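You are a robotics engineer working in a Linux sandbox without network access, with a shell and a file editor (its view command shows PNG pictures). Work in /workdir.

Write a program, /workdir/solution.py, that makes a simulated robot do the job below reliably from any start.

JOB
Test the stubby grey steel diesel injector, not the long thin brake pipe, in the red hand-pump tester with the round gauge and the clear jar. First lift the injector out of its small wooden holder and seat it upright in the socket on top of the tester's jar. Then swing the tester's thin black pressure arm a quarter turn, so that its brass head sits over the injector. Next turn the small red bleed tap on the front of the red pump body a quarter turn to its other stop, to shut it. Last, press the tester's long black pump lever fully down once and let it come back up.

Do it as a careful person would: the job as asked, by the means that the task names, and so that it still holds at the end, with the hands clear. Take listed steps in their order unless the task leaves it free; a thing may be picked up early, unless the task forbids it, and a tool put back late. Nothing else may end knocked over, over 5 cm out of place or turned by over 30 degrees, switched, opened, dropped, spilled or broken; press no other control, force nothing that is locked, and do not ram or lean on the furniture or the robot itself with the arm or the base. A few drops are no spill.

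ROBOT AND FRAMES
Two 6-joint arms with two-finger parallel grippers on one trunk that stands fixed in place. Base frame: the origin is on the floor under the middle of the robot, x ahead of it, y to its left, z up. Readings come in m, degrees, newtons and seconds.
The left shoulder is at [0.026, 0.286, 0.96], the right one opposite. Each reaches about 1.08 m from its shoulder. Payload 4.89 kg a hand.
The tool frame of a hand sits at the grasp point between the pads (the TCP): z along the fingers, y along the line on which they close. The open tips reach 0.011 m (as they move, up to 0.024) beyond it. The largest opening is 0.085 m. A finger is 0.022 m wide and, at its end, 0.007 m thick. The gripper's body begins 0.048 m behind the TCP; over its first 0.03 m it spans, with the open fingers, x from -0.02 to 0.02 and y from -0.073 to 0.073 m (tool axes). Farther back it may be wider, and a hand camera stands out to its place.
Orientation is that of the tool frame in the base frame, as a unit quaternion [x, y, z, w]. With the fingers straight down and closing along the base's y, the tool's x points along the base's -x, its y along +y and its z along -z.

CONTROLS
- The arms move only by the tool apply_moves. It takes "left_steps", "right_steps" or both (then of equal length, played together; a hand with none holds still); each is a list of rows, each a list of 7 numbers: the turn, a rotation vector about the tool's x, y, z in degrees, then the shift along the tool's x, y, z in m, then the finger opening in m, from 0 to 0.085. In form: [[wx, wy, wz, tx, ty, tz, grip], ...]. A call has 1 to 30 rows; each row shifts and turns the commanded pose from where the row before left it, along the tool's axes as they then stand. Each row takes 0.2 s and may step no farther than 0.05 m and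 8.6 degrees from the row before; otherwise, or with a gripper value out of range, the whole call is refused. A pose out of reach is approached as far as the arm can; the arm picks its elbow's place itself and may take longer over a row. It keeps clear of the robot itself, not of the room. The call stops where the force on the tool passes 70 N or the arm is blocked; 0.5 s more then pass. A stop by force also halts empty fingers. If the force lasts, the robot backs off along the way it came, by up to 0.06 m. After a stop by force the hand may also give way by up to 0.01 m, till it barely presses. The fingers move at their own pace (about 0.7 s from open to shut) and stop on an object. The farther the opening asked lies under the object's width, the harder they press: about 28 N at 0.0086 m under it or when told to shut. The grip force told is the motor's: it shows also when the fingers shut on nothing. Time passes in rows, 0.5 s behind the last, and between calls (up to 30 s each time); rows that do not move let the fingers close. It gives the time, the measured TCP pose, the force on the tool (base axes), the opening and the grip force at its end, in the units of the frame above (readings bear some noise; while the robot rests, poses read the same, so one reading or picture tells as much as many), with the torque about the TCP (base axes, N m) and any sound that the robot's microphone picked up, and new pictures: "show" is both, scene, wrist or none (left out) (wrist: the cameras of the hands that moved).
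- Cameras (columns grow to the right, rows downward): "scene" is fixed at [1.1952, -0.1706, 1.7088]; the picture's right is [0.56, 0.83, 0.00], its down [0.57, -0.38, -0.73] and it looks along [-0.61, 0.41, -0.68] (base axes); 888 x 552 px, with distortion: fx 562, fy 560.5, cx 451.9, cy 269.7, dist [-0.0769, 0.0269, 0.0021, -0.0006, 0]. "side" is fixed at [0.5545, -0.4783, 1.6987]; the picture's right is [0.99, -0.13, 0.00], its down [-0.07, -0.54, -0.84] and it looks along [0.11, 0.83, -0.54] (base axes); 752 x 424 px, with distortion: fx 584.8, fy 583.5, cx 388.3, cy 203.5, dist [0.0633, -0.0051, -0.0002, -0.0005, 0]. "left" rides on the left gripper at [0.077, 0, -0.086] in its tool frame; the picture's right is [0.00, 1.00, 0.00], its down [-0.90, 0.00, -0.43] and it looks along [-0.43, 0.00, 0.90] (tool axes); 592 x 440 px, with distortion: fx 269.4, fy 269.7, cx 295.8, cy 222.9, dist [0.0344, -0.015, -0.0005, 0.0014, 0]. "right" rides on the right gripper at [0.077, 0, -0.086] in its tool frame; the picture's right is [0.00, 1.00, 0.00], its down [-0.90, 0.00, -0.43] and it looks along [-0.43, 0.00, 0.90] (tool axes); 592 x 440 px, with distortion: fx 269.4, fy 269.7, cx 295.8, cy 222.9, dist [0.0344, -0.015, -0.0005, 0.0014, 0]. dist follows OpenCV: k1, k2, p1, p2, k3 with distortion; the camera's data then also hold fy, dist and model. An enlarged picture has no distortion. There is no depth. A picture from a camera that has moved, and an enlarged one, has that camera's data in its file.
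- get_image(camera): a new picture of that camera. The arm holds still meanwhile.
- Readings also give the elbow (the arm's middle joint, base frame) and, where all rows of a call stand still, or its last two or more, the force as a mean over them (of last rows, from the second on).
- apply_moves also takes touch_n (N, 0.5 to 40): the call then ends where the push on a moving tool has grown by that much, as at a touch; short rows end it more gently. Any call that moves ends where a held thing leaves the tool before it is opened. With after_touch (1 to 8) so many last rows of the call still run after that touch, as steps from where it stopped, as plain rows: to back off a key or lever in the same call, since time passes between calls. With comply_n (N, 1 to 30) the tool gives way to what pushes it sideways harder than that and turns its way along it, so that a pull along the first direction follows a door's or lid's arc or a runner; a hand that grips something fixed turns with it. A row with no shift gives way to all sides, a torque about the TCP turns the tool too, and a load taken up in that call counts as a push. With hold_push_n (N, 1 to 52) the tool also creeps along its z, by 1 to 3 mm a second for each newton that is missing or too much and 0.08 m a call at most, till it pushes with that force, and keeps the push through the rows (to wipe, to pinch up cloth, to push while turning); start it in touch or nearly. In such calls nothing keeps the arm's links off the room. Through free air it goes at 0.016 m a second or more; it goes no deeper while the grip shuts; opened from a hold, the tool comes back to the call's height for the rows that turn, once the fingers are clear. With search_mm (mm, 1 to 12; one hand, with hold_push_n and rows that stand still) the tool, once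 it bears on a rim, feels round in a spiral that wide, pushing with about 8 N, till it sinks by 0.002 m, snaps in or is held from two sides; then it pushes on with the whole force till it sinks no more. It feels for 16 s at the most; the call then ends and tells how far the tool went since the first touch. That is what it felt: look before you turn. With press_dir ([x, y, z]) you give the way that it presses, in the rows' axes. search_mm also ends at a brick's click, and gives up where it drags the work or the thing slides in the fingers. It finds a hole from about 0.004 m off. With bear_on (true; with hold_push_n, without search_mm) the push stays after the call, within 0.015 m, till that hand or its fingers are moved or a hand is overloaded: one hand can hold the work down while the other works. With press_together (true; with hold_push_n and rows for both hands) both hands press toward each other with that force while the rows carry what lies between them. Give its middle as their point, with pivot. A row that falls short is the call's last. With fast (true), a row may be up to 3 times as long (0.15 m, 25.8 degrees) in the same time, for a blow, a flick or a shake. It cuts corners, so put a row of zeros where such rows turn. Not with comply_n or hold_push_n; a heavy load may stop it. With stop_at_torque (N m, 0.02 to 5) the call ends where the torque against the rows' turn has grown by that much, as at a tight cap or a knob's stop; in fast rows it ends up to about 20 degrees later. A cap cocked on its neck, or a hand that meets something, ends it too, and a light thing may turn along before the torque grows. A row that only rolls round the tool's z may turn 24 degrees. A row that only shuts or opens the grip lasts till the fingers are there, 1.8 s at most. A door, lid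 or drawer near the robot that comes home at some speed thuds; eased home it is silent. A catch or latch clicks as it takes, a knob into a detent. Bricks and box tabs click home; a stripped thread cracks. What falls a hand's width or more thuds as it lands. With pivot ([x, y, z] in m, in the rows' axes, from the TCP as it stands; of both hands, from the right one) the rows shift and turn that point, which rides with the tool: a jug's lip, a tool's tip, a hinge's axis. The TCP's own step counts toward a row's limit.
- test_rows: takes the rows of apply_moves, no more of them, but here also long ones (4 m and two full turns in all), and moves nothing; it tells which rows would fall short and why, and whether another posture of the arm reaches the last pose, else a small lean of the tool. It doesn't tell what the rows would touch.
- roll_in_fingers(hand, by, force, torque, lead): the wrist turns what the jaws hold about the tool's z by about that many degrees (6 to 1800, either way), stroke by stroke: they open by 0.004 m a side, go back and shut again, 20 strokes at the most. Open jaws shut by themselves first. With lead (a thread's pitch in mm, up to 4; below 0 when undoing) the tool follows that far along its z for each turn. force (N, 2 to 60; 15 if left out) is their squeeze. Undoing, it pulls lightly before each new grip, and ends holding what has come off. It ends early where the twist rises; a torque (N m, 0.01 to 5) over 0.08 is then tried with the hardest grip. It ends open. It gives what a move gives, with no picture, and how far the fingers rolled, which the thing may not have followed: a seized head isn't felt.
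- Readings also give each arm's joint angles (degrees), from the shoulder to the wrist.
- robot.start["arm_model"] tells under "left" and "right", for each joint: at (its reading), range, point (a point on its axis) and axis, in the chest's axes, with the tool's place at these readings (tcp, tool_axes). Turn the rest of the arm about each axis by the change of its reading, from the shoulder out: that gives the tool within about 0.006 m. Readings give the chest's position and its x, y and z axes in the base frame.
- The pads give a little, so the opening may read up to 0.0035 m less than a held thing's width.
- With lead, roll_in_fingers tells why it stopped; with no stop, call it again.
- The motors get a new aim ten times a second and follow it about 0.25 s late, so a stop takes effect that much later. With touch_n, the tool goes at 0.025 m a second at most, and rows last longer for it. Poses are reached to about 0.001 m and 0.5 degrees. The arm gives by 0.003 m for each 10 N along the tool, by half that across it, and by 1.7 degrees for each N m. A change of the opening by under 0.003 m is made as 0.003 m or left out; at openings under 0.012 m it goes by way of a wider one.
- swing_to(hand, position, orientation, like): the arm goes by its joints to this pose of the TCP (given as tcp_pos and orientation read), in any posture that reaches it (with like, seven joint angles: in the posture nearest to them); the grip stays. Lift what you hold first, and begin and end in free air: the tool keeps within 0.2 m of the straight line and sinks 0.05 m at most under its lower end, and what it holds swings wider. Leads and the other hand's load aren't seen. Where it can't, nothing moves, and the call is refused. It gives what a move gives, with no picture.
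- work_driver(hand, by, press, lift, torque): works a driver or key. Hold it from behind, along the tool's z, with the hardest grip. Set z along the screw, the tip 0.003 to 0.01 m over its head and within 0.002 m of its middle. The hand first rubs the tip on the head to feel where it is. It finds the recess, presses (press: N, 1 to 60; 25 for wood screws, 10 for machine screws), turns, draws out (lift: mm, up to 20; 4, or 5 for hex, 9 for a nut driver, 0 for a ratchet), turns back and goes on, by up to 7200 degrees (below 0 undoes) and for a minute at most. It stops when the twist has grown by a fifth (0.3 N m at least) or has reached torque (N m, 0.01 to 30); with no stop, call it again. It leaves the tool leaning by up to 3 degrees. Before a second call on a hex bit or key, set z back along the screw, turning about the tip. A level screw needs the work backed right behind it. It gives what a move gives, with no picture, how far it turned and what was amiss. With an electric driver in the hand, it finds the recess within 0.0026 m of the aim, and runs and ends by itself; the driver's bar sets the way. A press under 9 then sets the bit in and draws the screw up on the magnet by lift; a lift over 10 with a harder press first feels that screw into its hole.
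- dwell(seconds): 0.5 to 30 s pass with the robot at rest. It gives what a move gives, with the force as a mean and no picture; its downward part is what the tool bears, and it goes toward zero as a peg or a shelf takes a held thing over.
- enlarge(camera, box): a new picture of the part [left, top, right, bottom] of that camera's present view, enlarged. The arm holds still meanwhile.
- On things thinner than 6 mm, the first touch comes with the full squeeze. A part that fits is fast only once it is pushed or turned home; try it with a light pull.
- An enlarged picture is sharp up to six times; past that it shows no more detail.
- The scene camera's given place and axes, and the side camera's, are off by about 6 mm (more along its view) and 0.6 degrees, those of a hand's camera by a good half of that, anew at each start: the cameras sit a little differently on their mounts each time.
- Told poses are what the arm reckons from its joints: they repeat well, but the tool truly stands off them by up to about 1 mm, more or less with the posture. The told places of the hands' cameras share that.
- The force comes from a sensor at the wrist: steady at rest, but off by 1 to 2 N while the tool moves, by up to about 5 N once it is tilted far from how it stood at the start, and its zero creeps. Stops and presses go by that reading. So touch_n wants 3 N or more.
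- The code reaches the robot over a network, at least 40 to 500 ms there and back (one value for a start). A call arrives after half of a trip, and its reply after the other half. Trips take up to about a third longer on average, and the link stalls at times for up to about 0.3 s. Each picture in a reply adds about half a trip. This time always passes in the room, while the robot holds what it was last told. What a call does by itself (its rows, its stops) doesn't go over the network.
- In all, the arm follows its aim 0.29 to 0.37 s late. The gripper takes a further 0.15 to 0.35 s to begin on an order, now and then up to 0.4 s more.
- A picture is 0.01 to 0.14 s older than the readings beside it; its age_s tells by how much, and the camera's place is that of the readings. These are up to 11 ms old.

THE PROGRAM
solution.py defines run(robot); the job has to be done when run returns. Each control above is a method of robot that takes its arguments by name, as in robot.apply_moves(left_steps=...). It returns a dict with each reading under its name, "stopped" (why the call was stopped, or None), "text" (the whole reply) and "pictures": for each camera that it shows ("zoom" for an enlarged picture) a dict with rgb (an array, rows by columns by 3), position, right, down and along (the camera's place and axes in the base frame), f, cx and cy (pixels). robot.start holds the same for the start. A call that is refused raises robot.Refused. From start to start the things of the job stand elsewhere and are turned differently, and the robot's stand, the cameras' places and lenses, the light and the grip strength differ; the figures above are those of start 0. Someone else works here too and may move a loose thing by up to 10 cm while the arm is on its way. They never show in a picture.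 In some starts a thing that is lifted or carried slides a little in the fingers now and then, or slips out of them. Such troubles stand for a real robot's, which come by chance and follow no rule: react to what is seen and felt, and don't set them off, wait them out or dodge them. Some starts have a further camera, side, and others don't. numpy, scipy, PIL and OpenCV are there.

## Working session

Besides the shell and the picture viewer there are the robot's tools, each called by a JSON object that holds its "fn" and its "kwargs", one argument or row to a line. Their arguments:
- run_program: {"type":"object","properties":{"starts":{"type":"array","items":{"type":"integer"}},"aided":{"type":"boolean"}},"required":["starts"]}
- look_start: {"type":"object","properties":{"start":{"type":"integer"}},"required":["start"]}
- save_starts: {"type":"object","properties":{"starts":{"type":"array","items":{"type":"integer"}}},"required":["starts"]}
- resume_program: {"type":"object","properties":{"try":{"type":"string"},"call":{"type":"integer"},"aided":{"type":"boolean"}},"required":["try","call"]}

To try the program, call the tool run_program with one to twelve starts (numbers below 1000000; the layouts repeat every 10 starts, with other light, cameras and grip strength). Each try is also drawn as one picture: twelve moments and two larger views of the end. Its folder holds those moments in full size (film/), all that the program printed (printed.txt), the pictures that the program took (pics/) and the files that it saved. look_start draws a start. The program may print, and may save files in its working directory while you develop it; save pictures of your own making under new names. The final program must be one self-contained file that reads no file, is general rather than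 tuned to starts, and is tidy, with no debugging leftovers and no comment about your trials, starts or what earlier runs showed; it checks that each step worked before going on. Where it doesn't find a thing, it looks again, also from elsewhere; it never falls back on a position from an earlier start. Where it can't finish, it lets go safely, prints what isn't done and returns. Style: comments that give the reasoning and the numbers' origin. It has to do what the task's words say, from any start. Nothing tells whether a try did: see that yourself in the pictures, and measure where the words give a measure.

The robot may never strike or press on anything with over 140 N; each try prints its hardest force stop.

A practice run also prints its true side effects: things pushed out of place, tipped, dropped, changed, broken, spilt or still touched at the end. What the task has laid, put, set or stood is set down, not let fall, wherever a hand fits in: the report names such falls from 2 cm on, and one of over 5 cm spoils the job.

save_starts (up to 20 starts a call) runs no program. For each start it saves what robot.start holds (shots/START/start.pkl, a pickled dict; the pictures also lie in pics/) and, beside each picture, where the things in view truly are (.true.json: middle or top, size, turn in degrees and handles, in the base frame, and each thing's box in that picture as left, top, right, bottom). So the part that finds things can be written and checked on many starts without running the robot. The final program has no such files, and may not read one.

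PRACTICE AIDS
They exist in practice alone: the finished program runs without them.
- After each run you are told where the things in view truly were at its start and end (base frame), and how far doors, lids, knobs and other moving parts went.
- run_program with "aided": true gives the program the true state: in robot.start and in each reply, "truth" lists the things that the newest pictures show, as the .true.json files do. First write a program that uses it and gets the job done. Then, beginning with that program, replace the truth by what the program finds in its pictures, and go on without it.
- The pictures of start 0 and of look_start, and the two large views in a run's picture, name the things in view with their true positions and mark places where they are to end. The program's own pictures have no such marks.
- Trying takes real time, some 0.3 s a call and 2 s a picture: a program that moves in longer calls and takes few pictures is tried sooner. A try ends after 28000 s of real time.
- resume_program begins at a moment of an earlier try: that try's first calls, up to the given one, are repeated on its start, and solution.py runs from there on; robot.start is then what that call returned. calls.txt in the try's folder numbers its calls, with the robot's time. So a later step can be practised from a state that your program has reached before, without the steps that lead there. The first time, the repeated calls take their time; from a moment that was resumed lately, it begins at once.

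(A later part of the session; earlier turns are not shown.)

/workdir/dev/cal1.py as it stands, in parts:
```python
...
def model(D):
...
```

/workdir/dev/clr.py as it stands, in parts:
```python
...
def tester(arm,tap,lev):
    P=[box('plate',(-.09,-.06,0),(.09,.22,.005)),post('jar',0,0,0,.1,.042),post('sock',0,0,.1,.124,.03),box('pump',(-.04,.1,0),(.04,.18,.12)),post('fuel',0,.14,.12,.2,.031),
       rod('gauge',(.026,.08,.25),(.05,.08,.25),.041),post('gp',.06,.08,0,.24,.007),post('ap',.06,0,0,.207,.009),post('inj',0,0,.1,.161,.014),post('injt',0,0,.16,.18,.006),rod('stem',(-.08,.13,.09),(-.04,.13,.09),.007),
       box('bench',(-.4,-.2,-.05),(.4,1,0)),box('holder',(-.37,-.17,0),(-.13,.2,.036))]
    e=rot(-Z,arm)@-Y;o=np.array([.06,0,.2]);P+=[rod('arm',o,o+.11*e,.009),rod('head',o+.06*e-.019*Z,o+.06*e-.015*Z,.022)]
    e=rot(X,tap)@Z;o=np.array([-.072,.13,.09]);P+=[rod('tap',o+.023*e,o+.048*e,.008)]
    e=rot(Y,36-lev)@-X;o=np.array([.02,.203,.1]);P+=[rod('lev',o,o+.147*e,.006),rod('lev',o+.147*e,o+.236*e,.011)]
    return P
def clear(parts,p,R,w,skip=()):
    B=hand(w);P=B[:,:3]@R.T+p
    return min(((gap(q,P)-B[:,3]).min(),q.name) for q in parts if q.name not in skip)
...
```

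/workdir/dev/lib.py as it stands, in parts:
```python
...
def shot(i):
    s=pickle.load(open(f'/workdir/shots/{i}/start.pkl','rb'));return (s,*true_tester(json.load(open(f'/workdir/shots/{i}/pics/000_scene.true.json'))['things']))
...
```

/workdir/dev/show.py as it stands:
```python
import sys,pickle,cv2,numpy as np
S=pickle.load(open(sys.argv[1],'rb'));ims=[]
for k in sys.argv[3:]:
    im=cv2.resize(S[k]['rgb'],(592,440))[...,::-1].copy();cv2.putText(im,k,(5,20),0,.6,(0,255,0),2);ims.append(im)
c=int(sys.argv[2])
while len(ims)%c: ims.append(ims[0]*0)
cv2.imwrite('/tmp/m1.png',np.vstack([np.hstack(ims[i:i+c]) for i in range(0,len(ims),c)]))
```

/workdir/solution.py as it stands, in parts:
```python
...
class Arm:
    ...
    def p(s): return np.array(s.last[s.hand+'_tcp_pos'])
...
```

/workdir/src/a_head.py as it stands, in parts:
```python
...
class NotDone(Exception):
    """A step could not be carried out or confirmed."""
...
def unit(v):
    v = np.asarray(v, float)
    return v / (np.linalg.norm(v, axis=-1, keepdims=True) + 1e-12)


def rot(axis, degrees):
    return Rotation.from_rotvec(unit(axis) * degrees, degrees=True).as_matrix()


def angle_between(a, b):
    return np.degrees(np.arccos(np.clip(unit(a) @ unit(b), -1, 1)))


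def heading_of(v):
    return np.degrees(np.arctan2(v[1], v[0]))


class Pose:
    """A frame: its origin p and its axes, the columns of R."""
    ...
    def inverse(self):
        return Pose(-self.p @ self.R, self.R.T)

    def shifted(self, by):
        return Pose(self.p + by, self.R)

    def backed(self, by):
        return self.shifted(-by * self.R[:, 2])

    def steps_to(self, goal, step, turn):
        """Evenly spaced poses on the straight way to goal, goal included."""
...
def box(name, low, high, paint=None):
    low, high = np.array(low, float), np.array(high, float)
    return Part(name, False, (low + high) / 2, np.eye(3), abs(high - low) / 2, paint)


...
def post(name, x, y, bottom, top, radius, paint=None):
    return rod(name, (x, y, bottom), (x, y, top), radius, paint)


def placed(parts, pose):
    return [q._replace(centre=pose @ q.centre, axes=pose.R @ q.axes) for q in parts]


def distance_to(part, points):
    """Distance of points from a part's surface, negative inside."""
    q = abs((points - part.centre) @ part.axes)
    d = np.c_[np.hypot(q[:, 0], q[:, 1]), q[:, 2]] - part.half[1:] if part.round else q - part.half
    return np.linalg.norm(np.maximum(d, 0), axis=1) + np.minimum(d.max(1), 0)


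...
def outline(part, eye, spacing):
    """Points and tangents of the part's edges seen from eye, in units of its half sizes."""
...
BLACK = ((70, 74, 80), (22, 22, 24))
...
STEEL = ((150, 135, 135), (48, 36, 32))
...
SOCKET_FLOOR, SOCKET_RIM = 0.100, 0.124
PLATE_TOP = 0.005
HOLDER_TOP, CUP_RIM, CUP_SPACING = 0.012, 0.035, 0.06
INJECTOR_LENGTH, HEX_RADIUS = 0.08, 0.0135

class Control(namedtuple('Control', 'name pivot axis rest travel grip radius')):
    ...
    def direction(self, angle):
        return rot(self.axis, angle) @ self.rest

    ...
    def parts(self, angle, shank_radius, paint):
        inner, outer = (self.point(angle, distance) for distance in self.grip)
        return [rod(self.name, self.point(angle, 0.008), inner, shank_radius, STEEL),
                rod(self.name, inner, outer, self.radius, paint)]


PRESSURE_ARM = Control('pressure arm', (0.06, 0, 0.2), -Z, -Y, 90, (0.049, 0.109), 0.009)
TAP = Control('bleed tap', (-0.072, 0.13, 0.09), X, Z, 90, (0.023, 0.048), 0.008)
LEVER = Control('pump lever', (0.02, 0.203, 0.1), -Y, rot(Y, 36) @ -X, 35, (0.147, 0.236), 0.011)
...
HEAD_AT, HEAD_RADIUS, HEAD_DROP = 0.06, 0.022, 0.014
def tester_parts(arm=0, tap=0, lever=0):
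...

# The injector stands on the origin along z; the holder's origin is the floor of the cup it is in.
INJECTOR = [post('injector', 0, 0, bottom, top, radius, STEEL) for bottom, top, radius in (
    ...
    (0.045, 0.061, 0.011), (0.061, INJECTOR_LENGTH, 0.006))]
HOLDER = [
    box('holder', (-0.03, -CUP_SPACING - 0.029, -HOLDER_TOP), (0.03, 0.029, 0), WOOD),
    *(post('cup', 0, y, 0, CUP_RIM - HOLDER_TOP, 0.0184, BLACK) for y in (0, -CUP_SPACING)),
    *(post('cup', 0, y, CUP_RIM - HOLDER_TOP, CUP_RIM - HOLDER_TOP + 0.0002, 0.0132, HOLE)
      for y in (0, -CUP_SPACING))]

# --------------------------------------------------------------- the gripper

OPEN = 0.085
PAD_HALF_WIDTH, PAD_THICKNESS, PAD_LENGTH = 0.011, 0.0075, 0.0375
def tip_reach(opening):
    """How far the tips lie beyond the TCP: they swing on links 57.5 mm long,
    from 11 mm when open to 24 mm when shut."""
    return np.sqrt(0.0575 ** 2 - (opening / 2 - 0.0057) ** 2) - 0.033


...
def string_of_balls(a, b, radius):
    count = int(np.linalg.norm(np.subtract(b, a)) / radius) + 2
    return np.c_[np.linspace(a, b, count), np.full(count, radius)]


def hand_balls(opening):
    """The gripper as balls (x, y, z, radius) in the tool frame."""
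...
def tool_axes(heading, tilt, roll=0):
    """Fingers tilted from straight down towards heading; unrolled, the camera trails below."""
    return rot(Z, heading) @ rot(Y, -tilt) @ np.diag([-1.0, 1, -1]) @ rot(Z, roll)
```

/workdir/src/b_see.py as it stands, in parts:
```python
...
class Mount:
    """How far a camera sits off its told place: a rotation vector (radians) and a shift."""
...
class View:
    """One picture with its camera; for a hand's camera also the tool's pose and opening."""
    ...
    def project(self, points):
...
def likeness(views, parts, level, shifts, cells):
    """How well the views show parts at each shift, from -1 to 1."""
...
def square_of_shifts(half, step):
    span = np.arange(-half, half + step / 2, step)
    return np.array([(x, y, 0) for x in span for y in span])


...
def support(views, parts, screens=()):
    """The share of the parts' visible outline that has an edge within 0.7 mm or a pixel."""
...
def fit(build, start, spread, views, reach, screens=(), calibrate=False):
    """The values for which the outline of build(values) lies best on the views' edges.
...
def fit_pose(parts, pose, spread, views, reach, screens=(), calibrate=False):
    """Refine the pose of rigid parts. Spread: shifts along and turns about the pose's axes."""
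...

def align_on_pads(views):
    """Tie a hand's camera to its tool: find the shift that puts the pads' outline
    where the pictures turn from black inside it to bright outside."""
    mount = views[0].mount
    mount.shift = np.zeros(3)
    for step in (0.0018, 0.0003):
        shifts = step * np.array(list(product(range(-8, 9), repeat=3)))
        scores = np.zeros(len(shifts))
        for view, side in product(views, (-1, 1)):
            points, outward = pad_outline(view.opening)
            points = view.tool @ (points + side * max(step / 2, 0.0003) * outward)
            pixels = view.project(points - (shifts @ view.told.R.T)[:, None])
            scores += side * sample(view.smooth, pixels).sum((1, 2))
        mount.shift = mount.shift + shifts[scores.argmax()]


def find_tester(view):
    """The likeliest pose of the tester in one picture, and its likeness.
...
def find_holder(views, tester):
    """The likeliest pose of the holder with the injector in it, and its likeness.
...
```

```bash
cd /workdir && grep -v '^    ' runs/003_start0/printed.txt | cut -c1-150 | tail -42; python dev/show.py runs/006_start0/e.pkl 3 a b c d g j
```

```text
right_moment: [-0.04, -0.03, -0.01]
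right_grip_width: 0.0853
right_grasp_force: 0.0
right_joint angles: [32.2, 0.0, 0.0, 69.5, 69.6, 90.1, 32.3]
right_elbow: [0.0569, -0.4141, 1
t=18.0 p [0.9195 0.1706 1.0142] err mm [0.  0.  0.1] deg 0.00 F [0.6, 1.9, -1.3] w 0.0505 0.1 None
t=19.9 p [0.8902 0.17   1.1055] err mm [ 0.2  0.  -0.5] deg 0.19 F [0.3, 1.8, -1.7] w 0.0505 0.0 None
t=21.7 p [0.9623 0.066  1.151 ] err mm [-0.   0.   0.9] deg 0.27 F [0.5, 2.8, -2.6] w 0.0 19.4 None
t=23.7 p [0.997  0.0661 1.0848] err mm [-0.7  0.1  0.1] deg 0.14 F [0.4, 2.7, -1.9] w 0.0 20.1 None
t=26.6 p [0.9681 0.0675 1.0797] err mm [ 2.7 -0.1  2.1] deg 0.86 F [7.2, 0.4, 1.8] w 0.0 19.8 None
t=30.4 p [0.9197 0.0873 1.0798] err mm [-1.1 -1.9  3.3] deg 0.64 F [6.0, -2.9, 5.9] w 0.0 19.9 None
t=33.9 p [0.8946 0.1197 1.0743] err mm [-1.4 -2.1  0.1] deg 0.46 F [3.3, -5.0, 5.0] w 0.0 20.0 None
t=35.5 p [0.889  0.1365 1.0732] err mm [-1.3 -0.9  0.3] deg 0.12 F [0.8, -6.8, 5.5] w 0.0 19.5 None
t=37.4 p [0.8873 0.1494 1.0703] err mm [-0.3 -1.2 -1.3] deg 0.08 F [2.9, -10.4, 3.7] w 0.0 19.7 None
t=38.8 p [0.8872 0.1497 1.0704] err mm [ 0.3 -9.4 -0.4] deg 1.13 F [5.9, -31.2, 3.4] w 0.0 19.9 None
  zero [0.8872 0.1498 1.0704] [5.6, -31.6, 3.3]
  zero [0.8872 0.1498 1.0704] [5.7, -31.4, 3.0]
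t=42.6 p [0.8873 0.1496 1.0702] err mm [ 0.9  0.5 -0.1] deg 0.14 F [8.2, -30.1, 2.9] w 0.0 19.8 None
t=44.5 p [0.853  0.1628 1.1518] err mm [ 1.1 13.2 -3.8] deg 1.70 F [0.5, 3.1, -2.3] w 0.0 20.2 None
t=46.5 p [0.8108 0.3243 1.0821] err mm [-0.2 -0.7  0. ] deg 0.29 F [0.7, 2.1, -1.9] w 0.0 19.8 None
t=48.5 p [0.8343 0.3217 1.0197] err mm [-1.7 -3.3 10.9] deg 2.59 F [-1.9, -9.9, 17.0] w 0.0 19.6 None
t=50.8 p [0.8367 0.3104 1.0092] err mm [ 1.9  5.6 -0.3] deg 1.06 F [4.2, 4.6, 15.4] w 0.0 20.1 None
t=53.2 p [0.833  0.2862 0.9953] err mm [ 0.   0.8 -7.6] deg 1.86 F [-1.2, 7.4, 1.0] w 0.0 20.1 None
t=55.8 p [0.8315 0.2701 0.9886] err mm [-0.6 -2.   1.2] deg 0.27 F [-1.2, 3.6, 3.0] w 0.0 19.7 None
t=57.5 p [0.8312 0.2685 0.98  ] err mm [-0.8 -0.8  1. ] deg 0.15 F [-2.7, 1.4, 4.2] w 0.0 19.5 None
t=58.9 p [0.8313 0.2678 0.9764] err mm [-0.7 -0.7  2.7] deg 0.12 F [-5.2, 0.8, 8.4] w 0.0 18.0 None
  zero [0.8313 0.2678 0.9764] [-5.6, 0.8, 8.1]
  zero [0.8313 0.2678 0.9764] [-5.3, 0.9, 8.3]
t=63.0 p [0.8286 0.2681 0.9758] err mm [ 1.6  0.5 -6.5] deg 0.36 F [0.1, 2.4, -1.5] w 0.0 19.9 None
t=64.8 p [0.804  0.2684 1.0698] err mm [0.4 0.3 0.7] deg 0.42 F [0.0, 2.1, -2.2] w 0.0 20.0 None
t=66.4 p [0.7692 0.2694 1.2001] err mm [-0.8 -0.6  0.1] deg 0.11 F [-0.2, 2.0, -2.0] w 0.0 20.3 None
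t=70.0 p [0.7603 0.3728 1.2057] err mm [ 0.6 -0.2  0.4] deg 0.37 F [-0.1, 1.6, -1.5] w 0.0 20.0 None
t=72.0 p [0.7762 0.3725 1.1286] err mm [-0.6 -0.5  0.3] deg 0.33 F [-0.3, 1.5, -1.3] w 0.0 20.5 None
t=74.0 p [0.7622 0.3732 1.1083] err mm [2.5 0.2 3.2] deg 0.88 F [9.5, 1.1, 5.1] w 0.0 19.4 None
t=77.5 p [0.735  0.373  1.0587] err mm [0.3 0.  3.9] deg 0.28 F [11.3, 2.5, 11.2] w 0.0 19.3 None
t=80.3 p [0.7243 0.3728 1.022 ] err mm [-1.4 -0.2  3.6] deg 0.49 F [7.8, 3.7, 17.1] w 0.0 20.0 None
t=82.2 p [0.7217 0.373  1.0005] err mm [-1.9  0.   0.8] deg 0.23 F [0.9, 2.4, 19.9] w 0.0 19.5 None
t=83.6 p [0.7212 0.3731 0.9981] err mm [-2.   0.1  5.9] deg 0.09 F [-4.0, 1.6, 32.1] w 0.0 20.1 None
  zero [0.7212 0.3731 0.9981] [-4.1, 1.8, 32.3]
  zero [0.7212 0.3731 0.9981] [-4.2, 2.0, 32.1]
t=89.9 p [0.7797 0.3735 1.114 ] err mm [  2.9   0.5 -14.3] deg 1.16 F [0.7, 1.3, 7.5] w 0.0 19.6 None
t=91.7 p [0.763  0.3736 1.2065] err mm [ 0.4  0.1 -4.5] deg 0.34 F [0.0, 1.2, -1.9] w 0.0 19.7 None
```

View /tmp/m1.png

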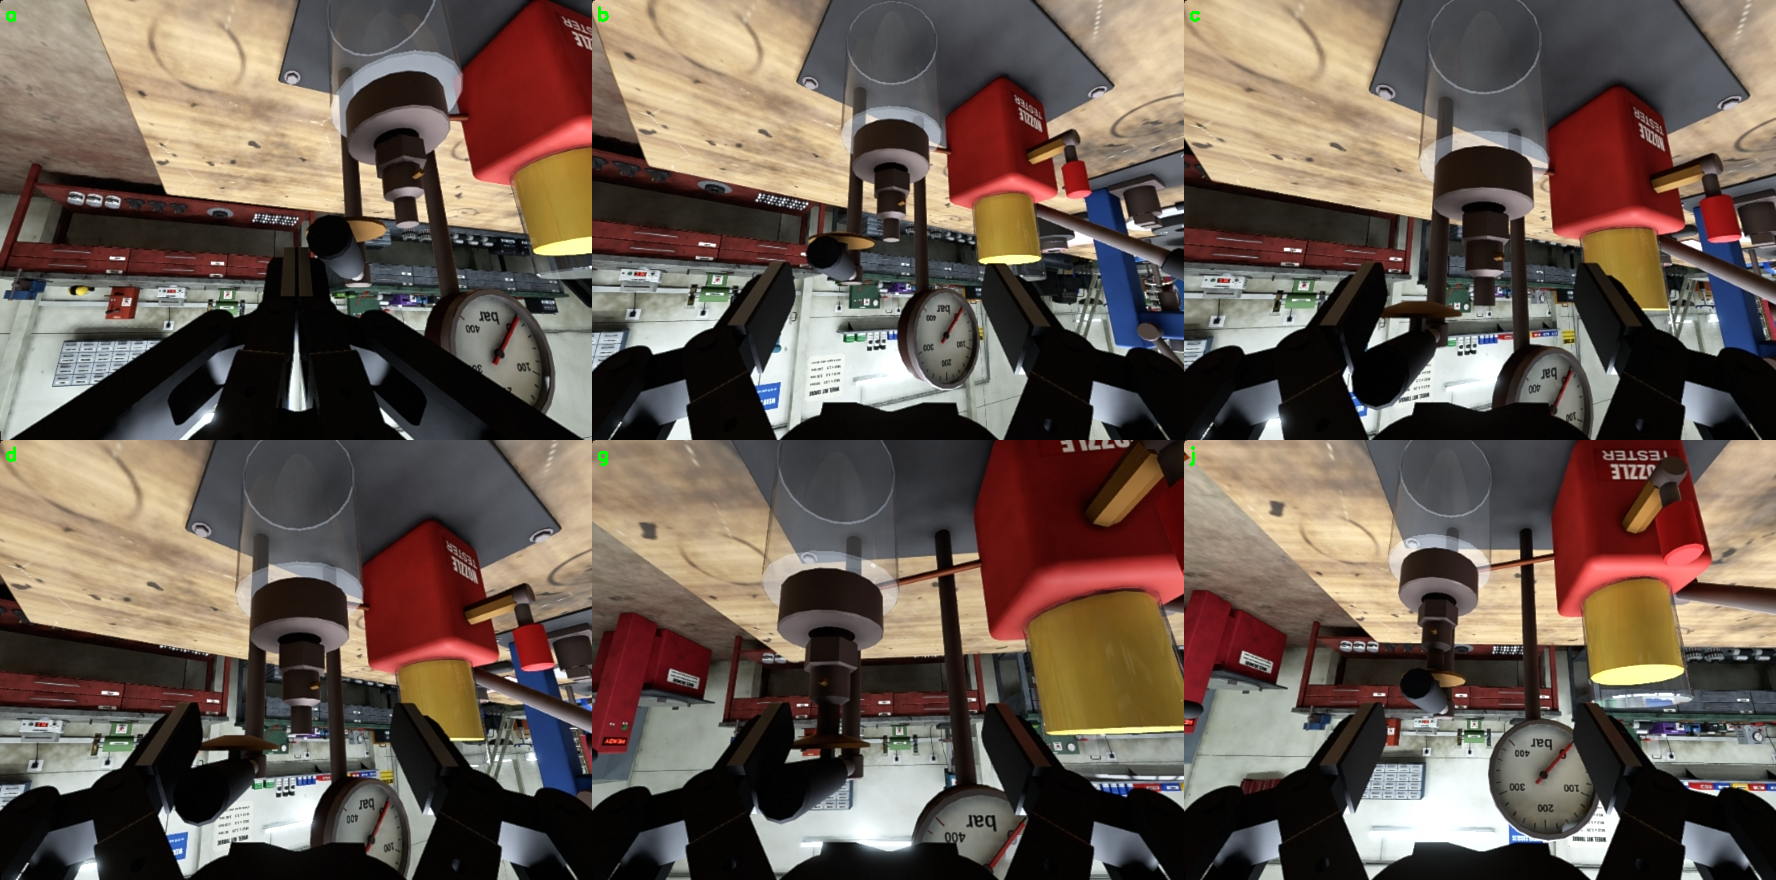

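```bash
cd /workdir && python - <<'EOF'
s=open('src/a_head.py').read()
old=s[s.index("# The injector stands on the origin"):s.index("HOLDER = [")]
new='''# The injector stands on the origin along z. Its hexagon comes last: as that may be
# turned any way, only the round parts before it have a known outline.
INJECTOR = [post('injector', 0, 0, bottom, top, radius, STEEL) for bottom, top, radius in (
    (0, 0.0075, 0.0068), (0.0075, 0.031, 0.0114), (0.045, 0.0618, 0.011),
    (0.065, INJECTOR_LENGTH, 0.0059), (0.031, 0.045, HEX_RADIUS))]

# The holder's origin is the floor of the cup that the injector is in.
'''
s=s.replace(old,new).replace("0.012, 0.035, 0.06","0.012, 0.036, 0.06").replace("0.08, 0.0135","0.08, 0.014")
open('src/a_head.py','w').write(s)
EOF
cat > src/c_arm.py <<'EOF'


# -------------------------------------------------------------------- moving

class Arm:
    """One arm: its kinematics, its readings and the pose it was last sent to."""

    def __init__(self, robot, hand):
        self.robot, self.hand, self.reply = robot, hand, robot.start
        self.model = {key: np.array(value, float) for key, value in robot.start['arm_model'][hand].items()}
        self.chest = Pose(robot.start['chest position'], np.transpose(robot.start['chest axes']))
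        self.aim, self.opening = self.pose(), OPEN

    def read(self, name):
        return np.array(self.reply[f'{self.hand}_{name}'], float)

    def pose(self):
        return Pose(self.read('tcp_pos'), Rotation.from_quat(self.read('orientation')).as_matrix())

    def forward(self, joints):
        """The tool's pose, and a point on and the direction of each joint's axis."""
        turns = Rotation.from_rotvec(self.model['axis'] * (joints - self.model['at'])[:, None], degrees=True)
        frame, points, axes = self.chest, [], []
        for point, axis, turn in zip(self.model['point'], self.model['axis'], turns.as_matrix()):
            points.append(frame @ point)
            axes.append(frame.R @ axis)
            frame = frame @ Pose(point - turn @ point, turn)
        return frame @ Pose(self.model['tcp'], self.model['tool_axes'].T), np.array(points), np.array(axes)

    def joints_for(self, goal):
        """Joint angles for a tool pose with the elbow as it is now; None if out of reach."""
        joints = self.read('joint angles')
        low, high = self.model['range'].T
        for _ in range(60):
            pose, points, axes = self.forward(joints)
            # Damped least squares; a radian counts as 0.3 m.
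            miss = np.r_[goal.p - pose.p, 0.3 * Rotation.from_matrix(goal.R @ pose.R.T).as_rotvec()]
            if np.linalg.norm(miss) < 0.0003:
                # A nearly straight elbow or a wrist at its limit would leave no room to correct.
                return joints if joints[3] > 10 and low[6] + 4 < joints[6] < high[6] - 4 else None
            slopes = np.r_[np.cross(axes, pose.p - points).T, 0.3 * axes.T]
            step = np.degrees(slopes.T @ np.linalg.solve(slopes @ slopes.T + 1e-4 * np.eye(6), miss))
            joints = joints + step * min(1, 20 / abs(step).max())
            joints = np.r_[np.clip(joints, low, high)[:6], (joints[6] + 180) % 360 - 180]
        return None

    def clearance(self, postures, obstacles, opening, load=()):
        """The least gap between the obstacles and the hand, its load or the links beyond the elbow."""
        carried, balls = np.vstack([hand_balls(opening), *load]), []
        for joints in postures:
            pose, points, _ = self.forward(joints)
            balls.append(np.c_[pose @ carried[:, :3], carried[:, 3]])
            balls.extend(string_of_balls(a, b, 0.06) for a, b in zip(points[3:], points[4:]))
        balls = np.vstack(balls)
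        return min((distance_to(q, balls[:, :3]) - balls[:, 3]).min() for q in obstacles)

    def move(self, poses, step=0.01, **options):
        """Go through poses on straight lines, in rows of at most step. Tells why it stopped early."""
        rows = []
        for goal in poses:
            for pose in self.aim.steps_to(goal, step, 7):
                change = self.aim.inverse() @ pose
                turn = Rotation.from_matrix(change.R).as_rotvec(degrees=True)
                rows.append(np.r_[turn, change.p, self.opening].tolist())
                self.aim = pose
        for first in range(0, len(rows), 30):
            self.reply = self.robot.apply_moves(**{f'{self.hand}_steps': rows[first:first + 30]}, **options)
            if self.reply['stopped']:
                self.aim = self.pose()
                break
        return self.reply['stopped']

    def grip(self, opening):
        self.opening = opening
        self.move([self.aim])

    def travel(self, goal, obstacles, load=(), step=0.035):
        """Go to goal through free air, by the lowest of a few routes that is clear.

        The legs are laid out in joint angles, so the wrist never winds past its limit.
        """
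        here, routes = self.pose(), []
        for rise in (None, 0, 0.04, 0.08, 0.14, 0.2):
            above = [] if rise is None else [
                end.shifted((max(here.p[2], goal.p[2]) + rise - end.p[2]) * Z) for end in (here, goal)]
            stops = [self.read('joint angles'), *map(self.joints_for, [*above, goal])]
            if all(joints is not None for joints in stops):
                postures = np.vstack([np.linspace(a, b, int(abs(a - b).max() / 5) + 2)[1:]
                                      for a, b in zip(stops, stops[1:])])
                gap = self.clearance(postures, obstacles, self.read('grip_width'), load)
                routes.append((min(gap, 0.02) - 0.002 * len(routes), gap, postures))
        if not routes:
            raise NotDone('a pose is out of reach')
        _, gap, postures = max(routes, key=lambda route: route[0])
        if gap < 0.002:
            raise NotDone('there is no clear way for the hand')
        stopped = self.move([self.forward(joints)[0] for joints in postures[:-1]] + [goal], step)
        if np.linalg.norm(self.aim.p - self.pose().p) > 0.002:
            # Nothing pushes on the hand here, so the difference is left over from an earlier stop.
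            self.aim = self.pose()
            stopped = self.move([goal])
        if not stopped and np.linalg.norm(goal.p - self.pose().p) > 0.006:
            raise NotDone('the hand fell short of its goal')
        return stopped
EOF
cat > src/d_job.py <<'EOF'


# ------------------------------------------------------------------- the job

# Hand poses in the tester's frame from which its camera sees the tester with the bench
# before it. They differ enough in direction to show how the camera is turned on its mount.
OVERVIEW = Pose((-0.22, 0.03, 0.37), tool_axes(-10, 10))
CLOSE_VIEW = Pose((-0.1, 0, 0.27), tool_axes(30, 35))

GRASP_OPENING = 0.06
FORCE_LIMIT = 58  # N: above the 40 N that a handle may take, below the robot's own stop at 70 N


def grasp_on_injector(spin, slant, roll, bite):
    """A grasp of the hexagon, in the injector's frame. The pads reach past its axis by bite,
    and end 28 mm above its foot, which is 4 mm clear of the rim of cup and socket."""
    sin, cos = np.sin(np.radians(slant)), np.cos(np.radians(slant))
    tip = tip_reach(2 * HEX_RADIUS)
    place = (bite - tip * sin - PAD_HALF_WIDTH * cos, 0, 0.028 + tip * cos + PAD_HALF_WIDTH * sin)
    return Pose(R=rot(Z, spin)) @ Pose(place, tool_axes(0, slant, roll))


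def pushing(control, axes, edge, spot, distance):
    """Hand poses that push a handle with the shut fingers, by its angle and the gap to it.

    An edge of the fingers (a tool axis) lies across the handle, with spot (a tool
    point) at that distance from the pivot."""
    corners = np.array(list(product((-PAD_HALF_WIDTH, PAD_HALF_WIDTH), (-PAD_THICKNESS, PAD_THICKNESS),
                                    (0, tip_reach(0))))) - spot

    def pose_at(angle, gap=0):
        normal = unit(np.cross(axes @ edge, control.direction(angle)))
        normal *= np.sign(normal @ control.onward(angle))
        standoff = control.radius + (corners @ axes.T @ normal).max() + gap
        return Pose(control.point(angle, distance) - standoff * normal - axes @ spot, axes)

    return pose_at


# The tilts bring the far pressure arm within reach and keep the knuckles off the lever at the tap.
PUSH_ARM = pushing(PRESSURE_ARM, tool_axes(15, 45), Z, (0.011, 0.007, 0.005), 0.097)
PUSH_TAP = pushing(TAP, tool_axes(35, 55), Z, (0.011, 0, 0.012), 0.036)
PUSH_LEVER = pushing(LEVER, tool_axes(0, 20, 90), X, (0, 0, 0.024), 0.21)


def carrying_head(angle, lift, gap=0):
    """The open hand astride the pressure arm: one pad lies against the arm's side,
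    and that pad's sloping edge holds the rim of the brass head up by lift."""
    head = Pose(PRESSURE_ARM.point(angle, HEAD_AT) + (lift - HEAD_DROP) * Z, rot(Z, 90 - angle))
    rim = (-np.sqrt(HEAD_RADIUS ** 2 - PRESSURE_ARM.radius ** 2), -PRESSURE_ARM.radius - gap, 0)
    return head @ Pose(rim, tool_axes(0, 48)) @ Pose((PAD_HALF_WIDTH, OPEN / 2, 0))


class Job:
    def __init__(self, robot):
        self.robot = robot
        self.arms = {hand: Arm(robot, hand) for hand in ('left', 'right')}
        self.mounts = {name: Mount(name in self.arms) for name in {*robot.start['pictures'], *self.arms}}
        self.fixed_cameras = sorted(set(self.mounts) - set(self.arms))
        self.arm = self.tester = self.holder = self.injector = self.held = None
        self.angles = {PRESSURE_ARM.name: 0, TAP.name: 0, LEVER.name: 0}

    # Looking

    def as_view(self, camera, picture):
        arm = self.arms.get(camera)
        if arm:
            return View(picture, self.mounts[camera], arm.pose(), arm.read('grip_width'))
        return View(picture, self.mounts[camera])

    def look(self, camera=None):
        camera = camera or self.arm.hand
        if camera in self.arms:  # a picture is older than its readings, so the hand must be at rest
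            self.arms[camera].reply = self.robot.dwell(seconds=0.5)
        return self.as_view(camera, self.robot.get_image(camera=camera)['pictures'][camera])

    def look_closely(self, point, radius, camera=None):
        """An enlarged view of the ball round point."""
        camera = camera or self.arm.hand
        view = self.look(camera)
        half = radius * view.focal[0] / (view.pose().inverse() @ point)[2]
        middle = np.clip(view.project(point), 0, view.size)
        corners = np.clip([middle - half, middle + half], 0, view.size)
        reply = self.robot.enlarge(camera=camera, box=corners.astype(int).ravel().tolist())
        return self.as_view(camera, reply['pictures']['zoom'])

    def tester_now(self):
        return placed(tester_parts(*self.angles.values()), self.tester)

    def obstacles(self):
        things = [(SURROUNDINGS, self.tester), (HOLDER, self.holder), (INJECTOR, self.injector)]
        return self.tester_now() + [q for parts, pose in things if pose for q in placed(parts, pose)]

    def travel(self, goal):
        if self.arm.travel(goal, self.obstacles()):
            raise NotDone('the hand met something on its way')

    def first_views(self):
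        """Views in which to seek the tester: the fixed cameras', then the hands', turned about."""
        yield from (self.as_view(name, self.robot.start['pictures'][name]) for name in self.fixed_cameras)
        yield from map(self.look, self.fixed_cameras)
        for arm in self.arms.values():
            home = arm.pose()
            for heading in (0, 35, -35):
                arm.move([Pose(home.p + (0.1, 0, 0.08), tool_axes(heading, 50))], 0.03)
                view = self.look(arm.hand)
                arm.move([home], 0.03)
                yield view

    def choose_arm(self):
        """The arm that reaches the far poses and faces the tester's front most squarely."""
        far = [self.tester @ pose for pose in (OVERVIEW, CLOSE_VIEW, PUSH_ARM(0, 0.01), PUSH_LEVER(0, 0.01))]
        able = [arm for arm in self.arms.values() if all(arm.joints_for(pose) is not None for pose in far)]
        if not able:
            raise NotDone('neither arm reaches the tester')
        return min(able, key=lambda arm: angle_between(
            self.tester.p - arm.chest @ arm.model['point'][0], self.tester.R[:, 0]))

    def survey(self):
        for view in self.first_views():
            _, guess = find_tester(view)
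            if guess:
                self.tester = fit_pose(tester_parts(), guess, on_bench(0.02, 0.0001, 5), [view], 0.012)
                if support([view], self.tester_now()) > 0.45:
                    break
        else:
            raise NotDone('the tester is not in sight')
        self.arm, views = self.choose_arm(), []
        for pose in (OVERVIEW, CLOSE_VIEW):
            self.travel(self.tester @ pose)
            views.append(self.look())
        align_on_pads(views)
        shifts = square_of_shifts(0.04, 0.004)
        scores = likeness(views, self.tester_now(), self.tester.p[2], shifts, 1500)
        self.tester = fit_pose(tester_parts(), self.tester.shifted(shifts[scores.argmax()]),
                               on_bench(0.01, 0.005, 2), views, 0.008, calibrate=True)
        dbg('tester', self.tester.p, heading_of(self.tester.R[:, 0]), support(views, self.tester_now()))
        if support(views, self.tester_now()) < 0.45:
            raise NotDone('the tester does not look from close by as it should')

    def find_injector(self):
        self.travel(self.tester @ OVERVIEW)
        _, guess = find_holder([self.look()], self.tester)
        view = self.look_closely(guess @ (0, -CUP_SPACING / 2, 0.02), 0.08)
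        found = []
        for pose in (guess, guess @ Pose((0, -CUP_SPACING, 0), rot(Z, 180))):
            pose = fit_pose(HOLDER + INJECTOR, pose, on_bench(0.01, 0.0003, 10), [view], 0.006)
            found.append((support([view], placed(INJECTOR, pose), placed(HOLDER, pose)), pose))
        dbg('holder', [(s, p.p) for s, p in found])
        self.holder = self.injector = max(found, key=lambda entry: entry[0])[1]

    def pick_up(self):
        arm = self.arm
        grasp = Pose(self.injector.p, self.tester.R) @ grasp_on_injector(0, 30, 0, 0.021)
        self.travel(grasp.shifted(0.065 * Z))
        arm.grip(GRASP_OPENING)
        view = self.look()
        pose = fit_pose(HOLDER + INJECTOR, self.holder, on_bench(0.005, 0.0003, 5), [view], 0.004)
        dbg('close', pose.p, support([view], placed(HOLDER + INJECTOR, pose)))
        self.holder = self.injector = pose
        grasp = Pose(self.injector.p, self.tester.R) @ grasp_on_injector(0, 30, 0, 0.021)
        if arm.move([grasp.shifted(0.055 * Z), grasp], touch_n=5):
            raise NotDone('touch')
        view = self.look()
        dbg('at', support([view], placed(HOLDER + INJECTOR, pose)))
        arm.grip(0)
        self.held, self.injector = arm.pose().inverse() @ Pose(pose.p, self.tester.R), None
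        arm.move([arm.aim.shifted(0.04 * Z)])

    def holds(self):
        return 0.015 < self.arm.read('grip_width') < 0.032

    def measure_held(self):
        if not self.holds():
            raise NotDone('lost')
        tool = self.arm.pose()
        view = self.look_closely(tool @ (self.held @ (0, 0, 0.04)), 0.055)
        pose = view.tool @ self.held
        new = fit_pose(INJECTOR[:-1], pose, [.003, .002, .003, 1, 5, 1e-3], [view], 0.004, placed(INJECTOR[-1:], pose))
        d = pose.inverse() @ new
        dbg('held', d.p * 1e3, Rotation.from_matrix(d.R).as_rotvec(degrees=True),
            support([view], placed(INJECTOR[:-1], new), placed(INJECTOR[-1:], new)))

    def seat(self):
        arm = self.arm
        load = [string_of_balls(self.held @ (0, 0, 0.012), self.held @ (0, 0, 0.07), HEX_RADIUS)]

        def tool_for(height):
            return self.tester @ Pose(height * Z) @ self.held.inverse()

        self.measure_held()
        arm.travel(tool_for(SOCKET_RIM + 0.025), self.obstacles(), load, 0.02)
        self.measure_held()
        arm.move([tool_for(SOCKET_RIM + 0.006)])
        arm.move([tool_for(SOCKET_FLOOR - 0.004)], 0.003, touch_n=6)
        foot = self.tester.inverse() @ arm.pose() @ self.held
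        dbg('foot', foot.p)
        if foot.p[2] > SOCKET_FLOOR + 0.004:
            raise NotDone('not in')
        arm.grip(0.05)
        self.held, self.injector = None, self.tester @ Pose(SOCKET_FLOOR * Z)
        arm.move([arm.aim.backed(0.06).shifted(0.02 * Z)], 0.02)
        self.check_seated()

    def check_seated(self):
        view = self.look_closely(self.injector @ (0, 0, 0.05), 0.05)
        screens = self.tester_now() + placed(INJECTOR[-1:], self.injector)
        new = fit_pose(INJECTOR[:-1], self.injector, [.001, .001, .001, 5, 5, 1e-3], [view], 0.004, screens)
        d = self.injector.inverse() @ new
        dbg('seated', d.p * 1e3, Rotation.from_matrix(d.R).as_rotvec(degrees=True),
            support([view], placed(INJECTOR[:-1], new), screens))

    def seat_injector(self):
        self.survey()
        self.find_injector()
        self.pick_up()
        self.seat()

    # The controls

    def follow(self, poses, step=0.01):
        """Move through poses given in the tester's frame."""
        if self.arm.move([self.tester @ pose for pose in poses], step):
            raise NotDone('the hand was stopped by too great a force')

    def reach_in(self, pose, opening):
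        """Bring the fingers to pose along their own length."""
        self.arm.grip(opening)
        self.travel(self.tester @ pose.backed(0.05))
        self.follow([pose])

    def press_home(self, control, pose):
        """Go on from the pose at the handle's stop till the hand no longer follows.

        The arm yields some 0.4 mm for each newton, so a stiff handle lags behind the
        aim. The stop is reached when 3 mm more aim gain less than 1 mm.
        """
        onward = control.onward(control.travel)
        for extra in np.arange(0.003, 0.04, 0.003):
            before = self.tester.inverse() @ self.arm.pose()
            if np.linalg.norm(self.arm.read('ft_force')) > FORCE_LIMIT:
                break
            self.follow([pose.shifted(extra * onward)])
            now = self.tester.inverse() @ self.arm.pose()
            dbg(control.name, extra, (now.p - before.p) @ onward * 1e3, (now.p - pose.p) * 1e3,
                self.arm.read('ft_force') @ self.tester.R)
            if (now.p - before.p) @ onward < 0.001 and (pose.p - now.p) @ onward < 0.004:
                return
        raise NotDone(f'the {control.name} did not come to its stop')

    def read_angle(self, control):
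        """The control's angle as the hand's camera sees it."""
        middle = control.point(control.travel / 2, control.grip[1] / 2)
        view = self.look_closely(self.tester @ middle, 0.9 * control.grip[1])
        others = [q for q in self.tester_now() if q.name not in (control.name, 'head')]

        def build(values):
            return placed(control.parts(values[0], 0.005, BLACK)[1:], self.tester)

        angles = [fit(build, [start], [5], [view], 0.005, others)[0] for start in np.linspace(0, control.travel, 13)]
        scores = [support([view], build([angle]), others) for angle in angles]
        dbg('angle', control.name, np.round(angles), np.round(scores, 2))
        self.angles[control.name] = angles[np.argmax(scores)]
        return self.angles[control.name]

    def swing_arm(self):
        self.reach_in(PUSH_ARM(0, 0.01), 0)
        self.follow([*map(PUSH_ARM, range(0, 56, 5))])
        dbg('push', self.arm.read('ft_force') @ self.tester.R)
        self.follow([PUSH_ARM(55, 0.008), PUSH_ARM(55, 0.008).backed(0.04).shifted(0.01 * Z)])
        self.angles[PRESSURE_ARM.name] = 55
        self.arm.grip(OPEN)
        self.travel(self.tester @ CLOSE_VIEW)
        angle = self.read_angle(PRESSURE_ARM)
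        self.reach_in(carrying_head(angle, -0.004, 0.002), OPEN)
        lift = 0.009
        for _ in range(3):
            self.follow([carrying_head(angle, lift, 0.002)], 0.004)
            wanted = self.tester @ carrying_head(angle, 0.0055, 0.002)
            short = (wanted.p - self.arm.pose().p) @ wanted.R[:, 0] / wanted.R[2, 0]
            dbg('lift', lift, short, self.arm.read('ft_force') @ self.tester.R)
            if short < 0.001:
                break
            lift += short
        self.follow([carrying_head(a, lift) for a in np.linspace(angle, 90, 14)])
        self.press_home(PRESSURE_ARM, carrying_head(90, lift))
        low = carrying_head(90, -0.003, 0.002)
        self.follow([carrying_head(90, lift, 0.002), low], 0.004)
        self.follow([low.backed(0.06)])
        self.angles[PRESSURE_ARM.name] = 90
        self.check_seated()
        self.travel(self.tester @ CLOSE_VIEW)
        self.read_angle(PRESSURE_ARM)

    def shut_tap(self):
        self.reach_in(PUSH_TAP(0, 0.008), 0)
        self.follow(map(PUSH_TAP, range(0, 91, 5)))
        self.press_home(TAP, PUSH_TAP(90))
        self.follow([PUSH_TAP(90, 0.006), PUSH_TAP(90, 0.006).backed(0.05)])
        self.angles[TAP.name] = 90
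        self.travel(self.tester @ CLOSE_VIEW)
        self.read_angle(TAP)

    def pump(self):
        self.reach_in(PUSH_LEVER(0, 0.008), 0)
        stroke = [PUSH_LEVER(angle) for angle in np.linspace(0, LEVER.travel, 19)]
        self.follow(stroke)
        self.press_home(LEVER, stroke[-1])
        self.follow([*stroke[::-1], PUSH_LEVER(0, 0.008), PUSH_LEVER(0, 0.008).backed(0.05)])
        self.travel(self.tester @ OVERVIEW)
        self.arm.grip(OPEN)
        self.read_angle(LEVER)


def run(robot):
    job = Job(robot)
    for step in (job.seat_injector, job.swing_arm, job.shut_tap, job.pump):
        step()
EOF
cat > dev/wrap.py <<'EOF'


# ===== development wrapper (not part of the final program)
import pickle, traceback
np.set_printoptions(precision=4, suppress=True, linewidth=200)
_LOG = []
def dbg(*a):
    _LOG.append(' '.join(str(round(float(x), 4) if isinstance(x, float) else x) for x in a))
_run = run
_VIEWS = []
_as_view = Job.as_view
def _rec_view(self, camera, picture):
    v = _as_view(self, camera, picture)
    f = lambda p: (p.p, p.R) if p else None
    _VIEWS.append(dict(camera=camera, picture=picture, tool=f(v.tool), opening=v.opening, mount=(v.mount.shift, v.mount.error),
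                       where=[s.name for s in traceback.extract_stack()[-5:-1]], tester=f(self.tester), holder=f(self.holder),
                       held=f(self.held), injector=f(self.injector), angles=dict(self.angles), n=_Spy.n))
    _Spy.job = self
    return v
Job.as_view = _rec_view
class _Spy:
    n = 0
    job = None
    def __init__(s, robot): s.r = robot; s.start = robot.start; s.Refused = robot.Refused; s.fmax = 0; s.calls = []
    def __getattr__(s, name):
        def call(**kw):
            if 'inject' in globals(): inject(s, name, kw)
            r = getattr(s.r, name)(**kw); _Spy.n += 1
            if name == 'apply_moves':
                h = 'left' if 'left_steps' in kw else 'right'
                s.fmax = max(s.fmax, np.linalg.norm(r[h + '_ft_force']))
                snd = [l for l in r['text'].splitlines() if 'sound' in l or 'heard' in l or 'microph' in l]
                s.calls.append(f"{_Spy.n} t={r['time']} rows={len(kw[h + '_steps'])} {r[h + '_tcp_pos']} F={r[h + '_ft_force']} w={r[h + '_grip_width']} {r['stopped'] or ''} {snd or ''}")
                if snd or (r['stopped'] and 'as much as was asked' not in r['stopped']): dbg('!!', s.calls[-1])
                s.t = r['time']
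            if r.get('truth'):
                s.calls.append('   truth ' + str([(t['name'][-6:], t.get('now')) if 'now' in t else (t.get('centre'), t.get('tilt'), t.get('yaw')) for t in r['truth'] if 'injector' in t['name'] or ('tester' in t['name'] and 'now' in t)]))
            return r
        return call
def run(robot):
    spy = _Spy(robot)
    try:
        _run(spy)
    except Exception:
        dbg('EXC', traceback.format_exc()); print(_LOG[-1][-300:])
    dbg('fmax', spy.fmax, 'time', spy.t, 'calls', _Spy.n)
    open('log.txt', 'w').write('\n'.join(_LOG) + '\n'); open('moves.txt', 'w').write('\n'.join(spy.calls) + '\n')
    pickle.dump(_VIEWS, open('views.pkl', 'wb'))
EOF
python - <<'EOF'
s=open('/workdir/src/a_head.py').read()
s=s.replace('''# --------------------------------------------------------------- the gripper
''','''# In the tester's frame: the bench, and the room on both sides of the tester. What stands
# there is not surveyed, so the hand keeps to the lane between.
SURROUNDINGS = [box('bench', (-0.4, -0.3, -0.1), (0.5, 1, 0)),
                box('left side', (-0.35, 0.36, 0), (0.5, 1, 0.45)),
                box('right side', (-0.15, -1, 0), (0.5, -0.33, 0.22))]

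# --------------------------------------------------------------- the gripper
''')
open('/workdir/src/a_head.py','w').write(s)
s=open('/workdir/src/b_see.py').read()
s=s.replace('''def align_on_pads''','''def on_bench(shift, rise, turn):
    """The spread for a thing that stands level."""
    return shift, shift, rise, 0.001, 0.001, turn


def align_on_pads''')
open('/workdir/src/b_see.py','w').write(s)
EOF
cat > mk.sh <<'EOF'
#!/bin/sh
cd /workdir; cat src/*.py dev/wrap.py "$@" > solution.py; python -m py_compile solution.py && rm -rf __pycache__
EOF
chmod +x mk.sh; ./mk.sh
cd dev; cat > t9.py <<'EOF'
from lib import *
class R: pass
for i in range(10):
    s,T,foot=shot(i);r=R();r.start=s;j=Job(r);j.tester=T;t=time.time();a=j.choose_arm()
    P=dict(O=OVERVIEW,C=CLOSE_VIEW,g=Pose(T.inverse()@foot)@grasp_on_injector(0,30,0,.021),seat=Pose(.15*Z)@grasp_on_injector(0,30,0,.021),a0=PUSH_ARM(0,.01),a0b=PUSH_ARM(0,.01).backed(.05),h=carrying_head(50,0),tap=PUSH_TAP(0,.008),tap90=PUSH_TAP(90),l0=PUSH_LEVER(0,.008).backed(.05),l=PUSH_LEVER(35))
    print(i,a.hand,{k:(None if (q:=a.joints_for(T@p)) is None else int(q[3])) for k,p in P.items()},f'{time.time()-t:.2f}')
print(grasp_on_injector(0,30,0,.021).p)
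EOF
python t9.py
```

```text
Traceback (most recent call last):
  File "/workdir/dev/t9.py", line 4, in <module>
    s,T,foot=shot(i);r=R();r.start=s;j=Job(r);j.tester=T;t=time.time();a=j.choose_arm()
                                                                         ~~~~~~~~~~~~^^
  File "/workdir/src/d_job.py", line 115, in choose_arm
    raise NotDone('neither arm reaches the tester')
lib.NotDone: neither arm reaches the tester
```

```bash
cd /workdir/dev; sed -i "s/a=j.choose_arm()/a=j.arms['right' if i==6 else 'left']/" t9.py; python t9.py
```

```text
0 left {'O': 57, 'C': 64, 'g': 110, 'seat': 53, 'a0': None, 'a0b': 21, 'h': 54, 'tap': 90, 'tap90': 84, 'l0': 74, 'l': 99} 0.04
1 left {'O': 56, 'C': 76, 'g': 110, 'seat': 57, 'a0': 49, 'a0b': 56, 'h': 75, 'tap': 89, 'tap90': 88, 'l0': 52, 'l': 81} 0.03
2 left {'O': 66, 'C': 73, 'g': 120, 'seat': 65, 'a0': 37, 'a0b': 42, 'h': 66, 'tap': 99, 'tap90': 93, 'l0': 82, 'l': 108} 0.03
3 left {'O': 57, 'C': 64, 'g': 92, 'seat': 53, 'a0': None, 'a0b': 21, 'h': 54, 'tap': 90, 'tap90': 84, 'l0': 74, 'l': 99} 0.03
4 left {'O': 40, 'C': 64, 'g': 109, 'seat': 38, 'a0': 29, 'a0b': 39, 'h': 63, 'tap': 76, 'tap90': 75, 'l0': 29, 'l': 66} 0.03
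5 left {'O': 48, 'C': 73, 'g': 106, 'seat': 51, 'a0': 48, 'a0b': 55, 'h': 74, 'tap': 82, 'tap90': 83, 'l0': 35, 'l': 69} 0.03
6 right {'O': 74, 'C': 107, 'g': 131, 'seat': 94, 'a0': 106, 'a0b': 108, 'h': 120, 'tap': 109, 'tap90': 116, 'l0': 57, 'l': 82} 0.03
7 left {'O': 66, 'C': 73, 'g': 117, 'seat': 65, 'a0': 37, 'a0b': 42, 'h': 66, 'tap': 99, 'tap90': 93, 'l0': 82, 'l': 108} 0.03
8 left {'O': 57, 'C': 64, 'g': 109, 'seat': 53, 'a0': None, 'a0b': 22, 'h': 54, 'tap': 90, 'tap90': 84, 'l0': 74, 'l': 99} 0.03
9 left {'O': 47, 'C': 66, 'g': 104, 'seat': 44, 'a0': 28, 'a0b': 38, 'h': 63, 'tap': 81, 'tap90': 79, 'l0': 45, 'l': 76} 0.03
[-0.    0.    0.05]
```

```bash
cd /workdir; sed -i 's/tool_axes(15, 45), Z, (0.011, 0.007, 0.005), 0.097)/tool_axes(-10, 46), Z, (0.011, 0.007, 0.004), 0.092)/' src/d_job.py; ./mk.sh; cd dev; python t9.py | cut -c1-100
```

```text
0 left {'O': 57, 'C': 64, 'g': 110, 'seat': 53, 'a0': 33, 'a0b': 43, 'h': 54, 'tap': 90, 'tap90': 84
1 left {'O': 56, 'C': 76, 'g': 110, 'seat': 57, 'a0': 52, 'a0b': 58, 'h': 75, 'tap': 89, 'tap90': 88
2 left {'O': 66, 'C': 73, 'g': 120, 'seat': 65, 'a0': 51, 'a0b': 57, 'h': 66, 'tap': 99, 'tap90': 93
3 left {'O': 57, 'C': 64, 'g': 92, 'seat': 53, 'a0': 33, 'a0b': 43, 'h': 54, 'tap': 90, 'tap90': 84,
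4 left {'O': 40, 'C': 64, 'g': 109, 'seat': 38, 'a0': 31, 'a0b': 41, 'h': 63, 'tap': 76, 'tap90': 75
5 left {'O': 48, 'C': 73, 'g': 106, 'seat': 51, 'a0': 48, 'a0b': 54, 'h': 74, 'tap': 82, 'tap90': 83
6 right {'O': 74, 'C': 107, 'g': 131, 'seat': 94, 'a0': 100, 'a0b': 101, 'h': 120, 'tap': 109, 'tap9
7 left {'O': 66, 'C': 73, 'g': 117, 'seat': 65, 'a0': 50, 'a0b': 57, 'h': 66, 'tap': 99, 'tap90': 93
8 left {'O': 57, 'C': 64, 'g': 109, 'seat': 53, 'a0': 33, 'a0b': 43, 'h': 54, 'tap': 90, 'tap90': 84
9 left {'O': 47, 'C': 66, 'g': 104, 'seat': 44, 'a0': 34, 'a0b': 43, 'h': 63, 'tap': 81, 'tap90': 79
[-0.    0.    0.05]
```

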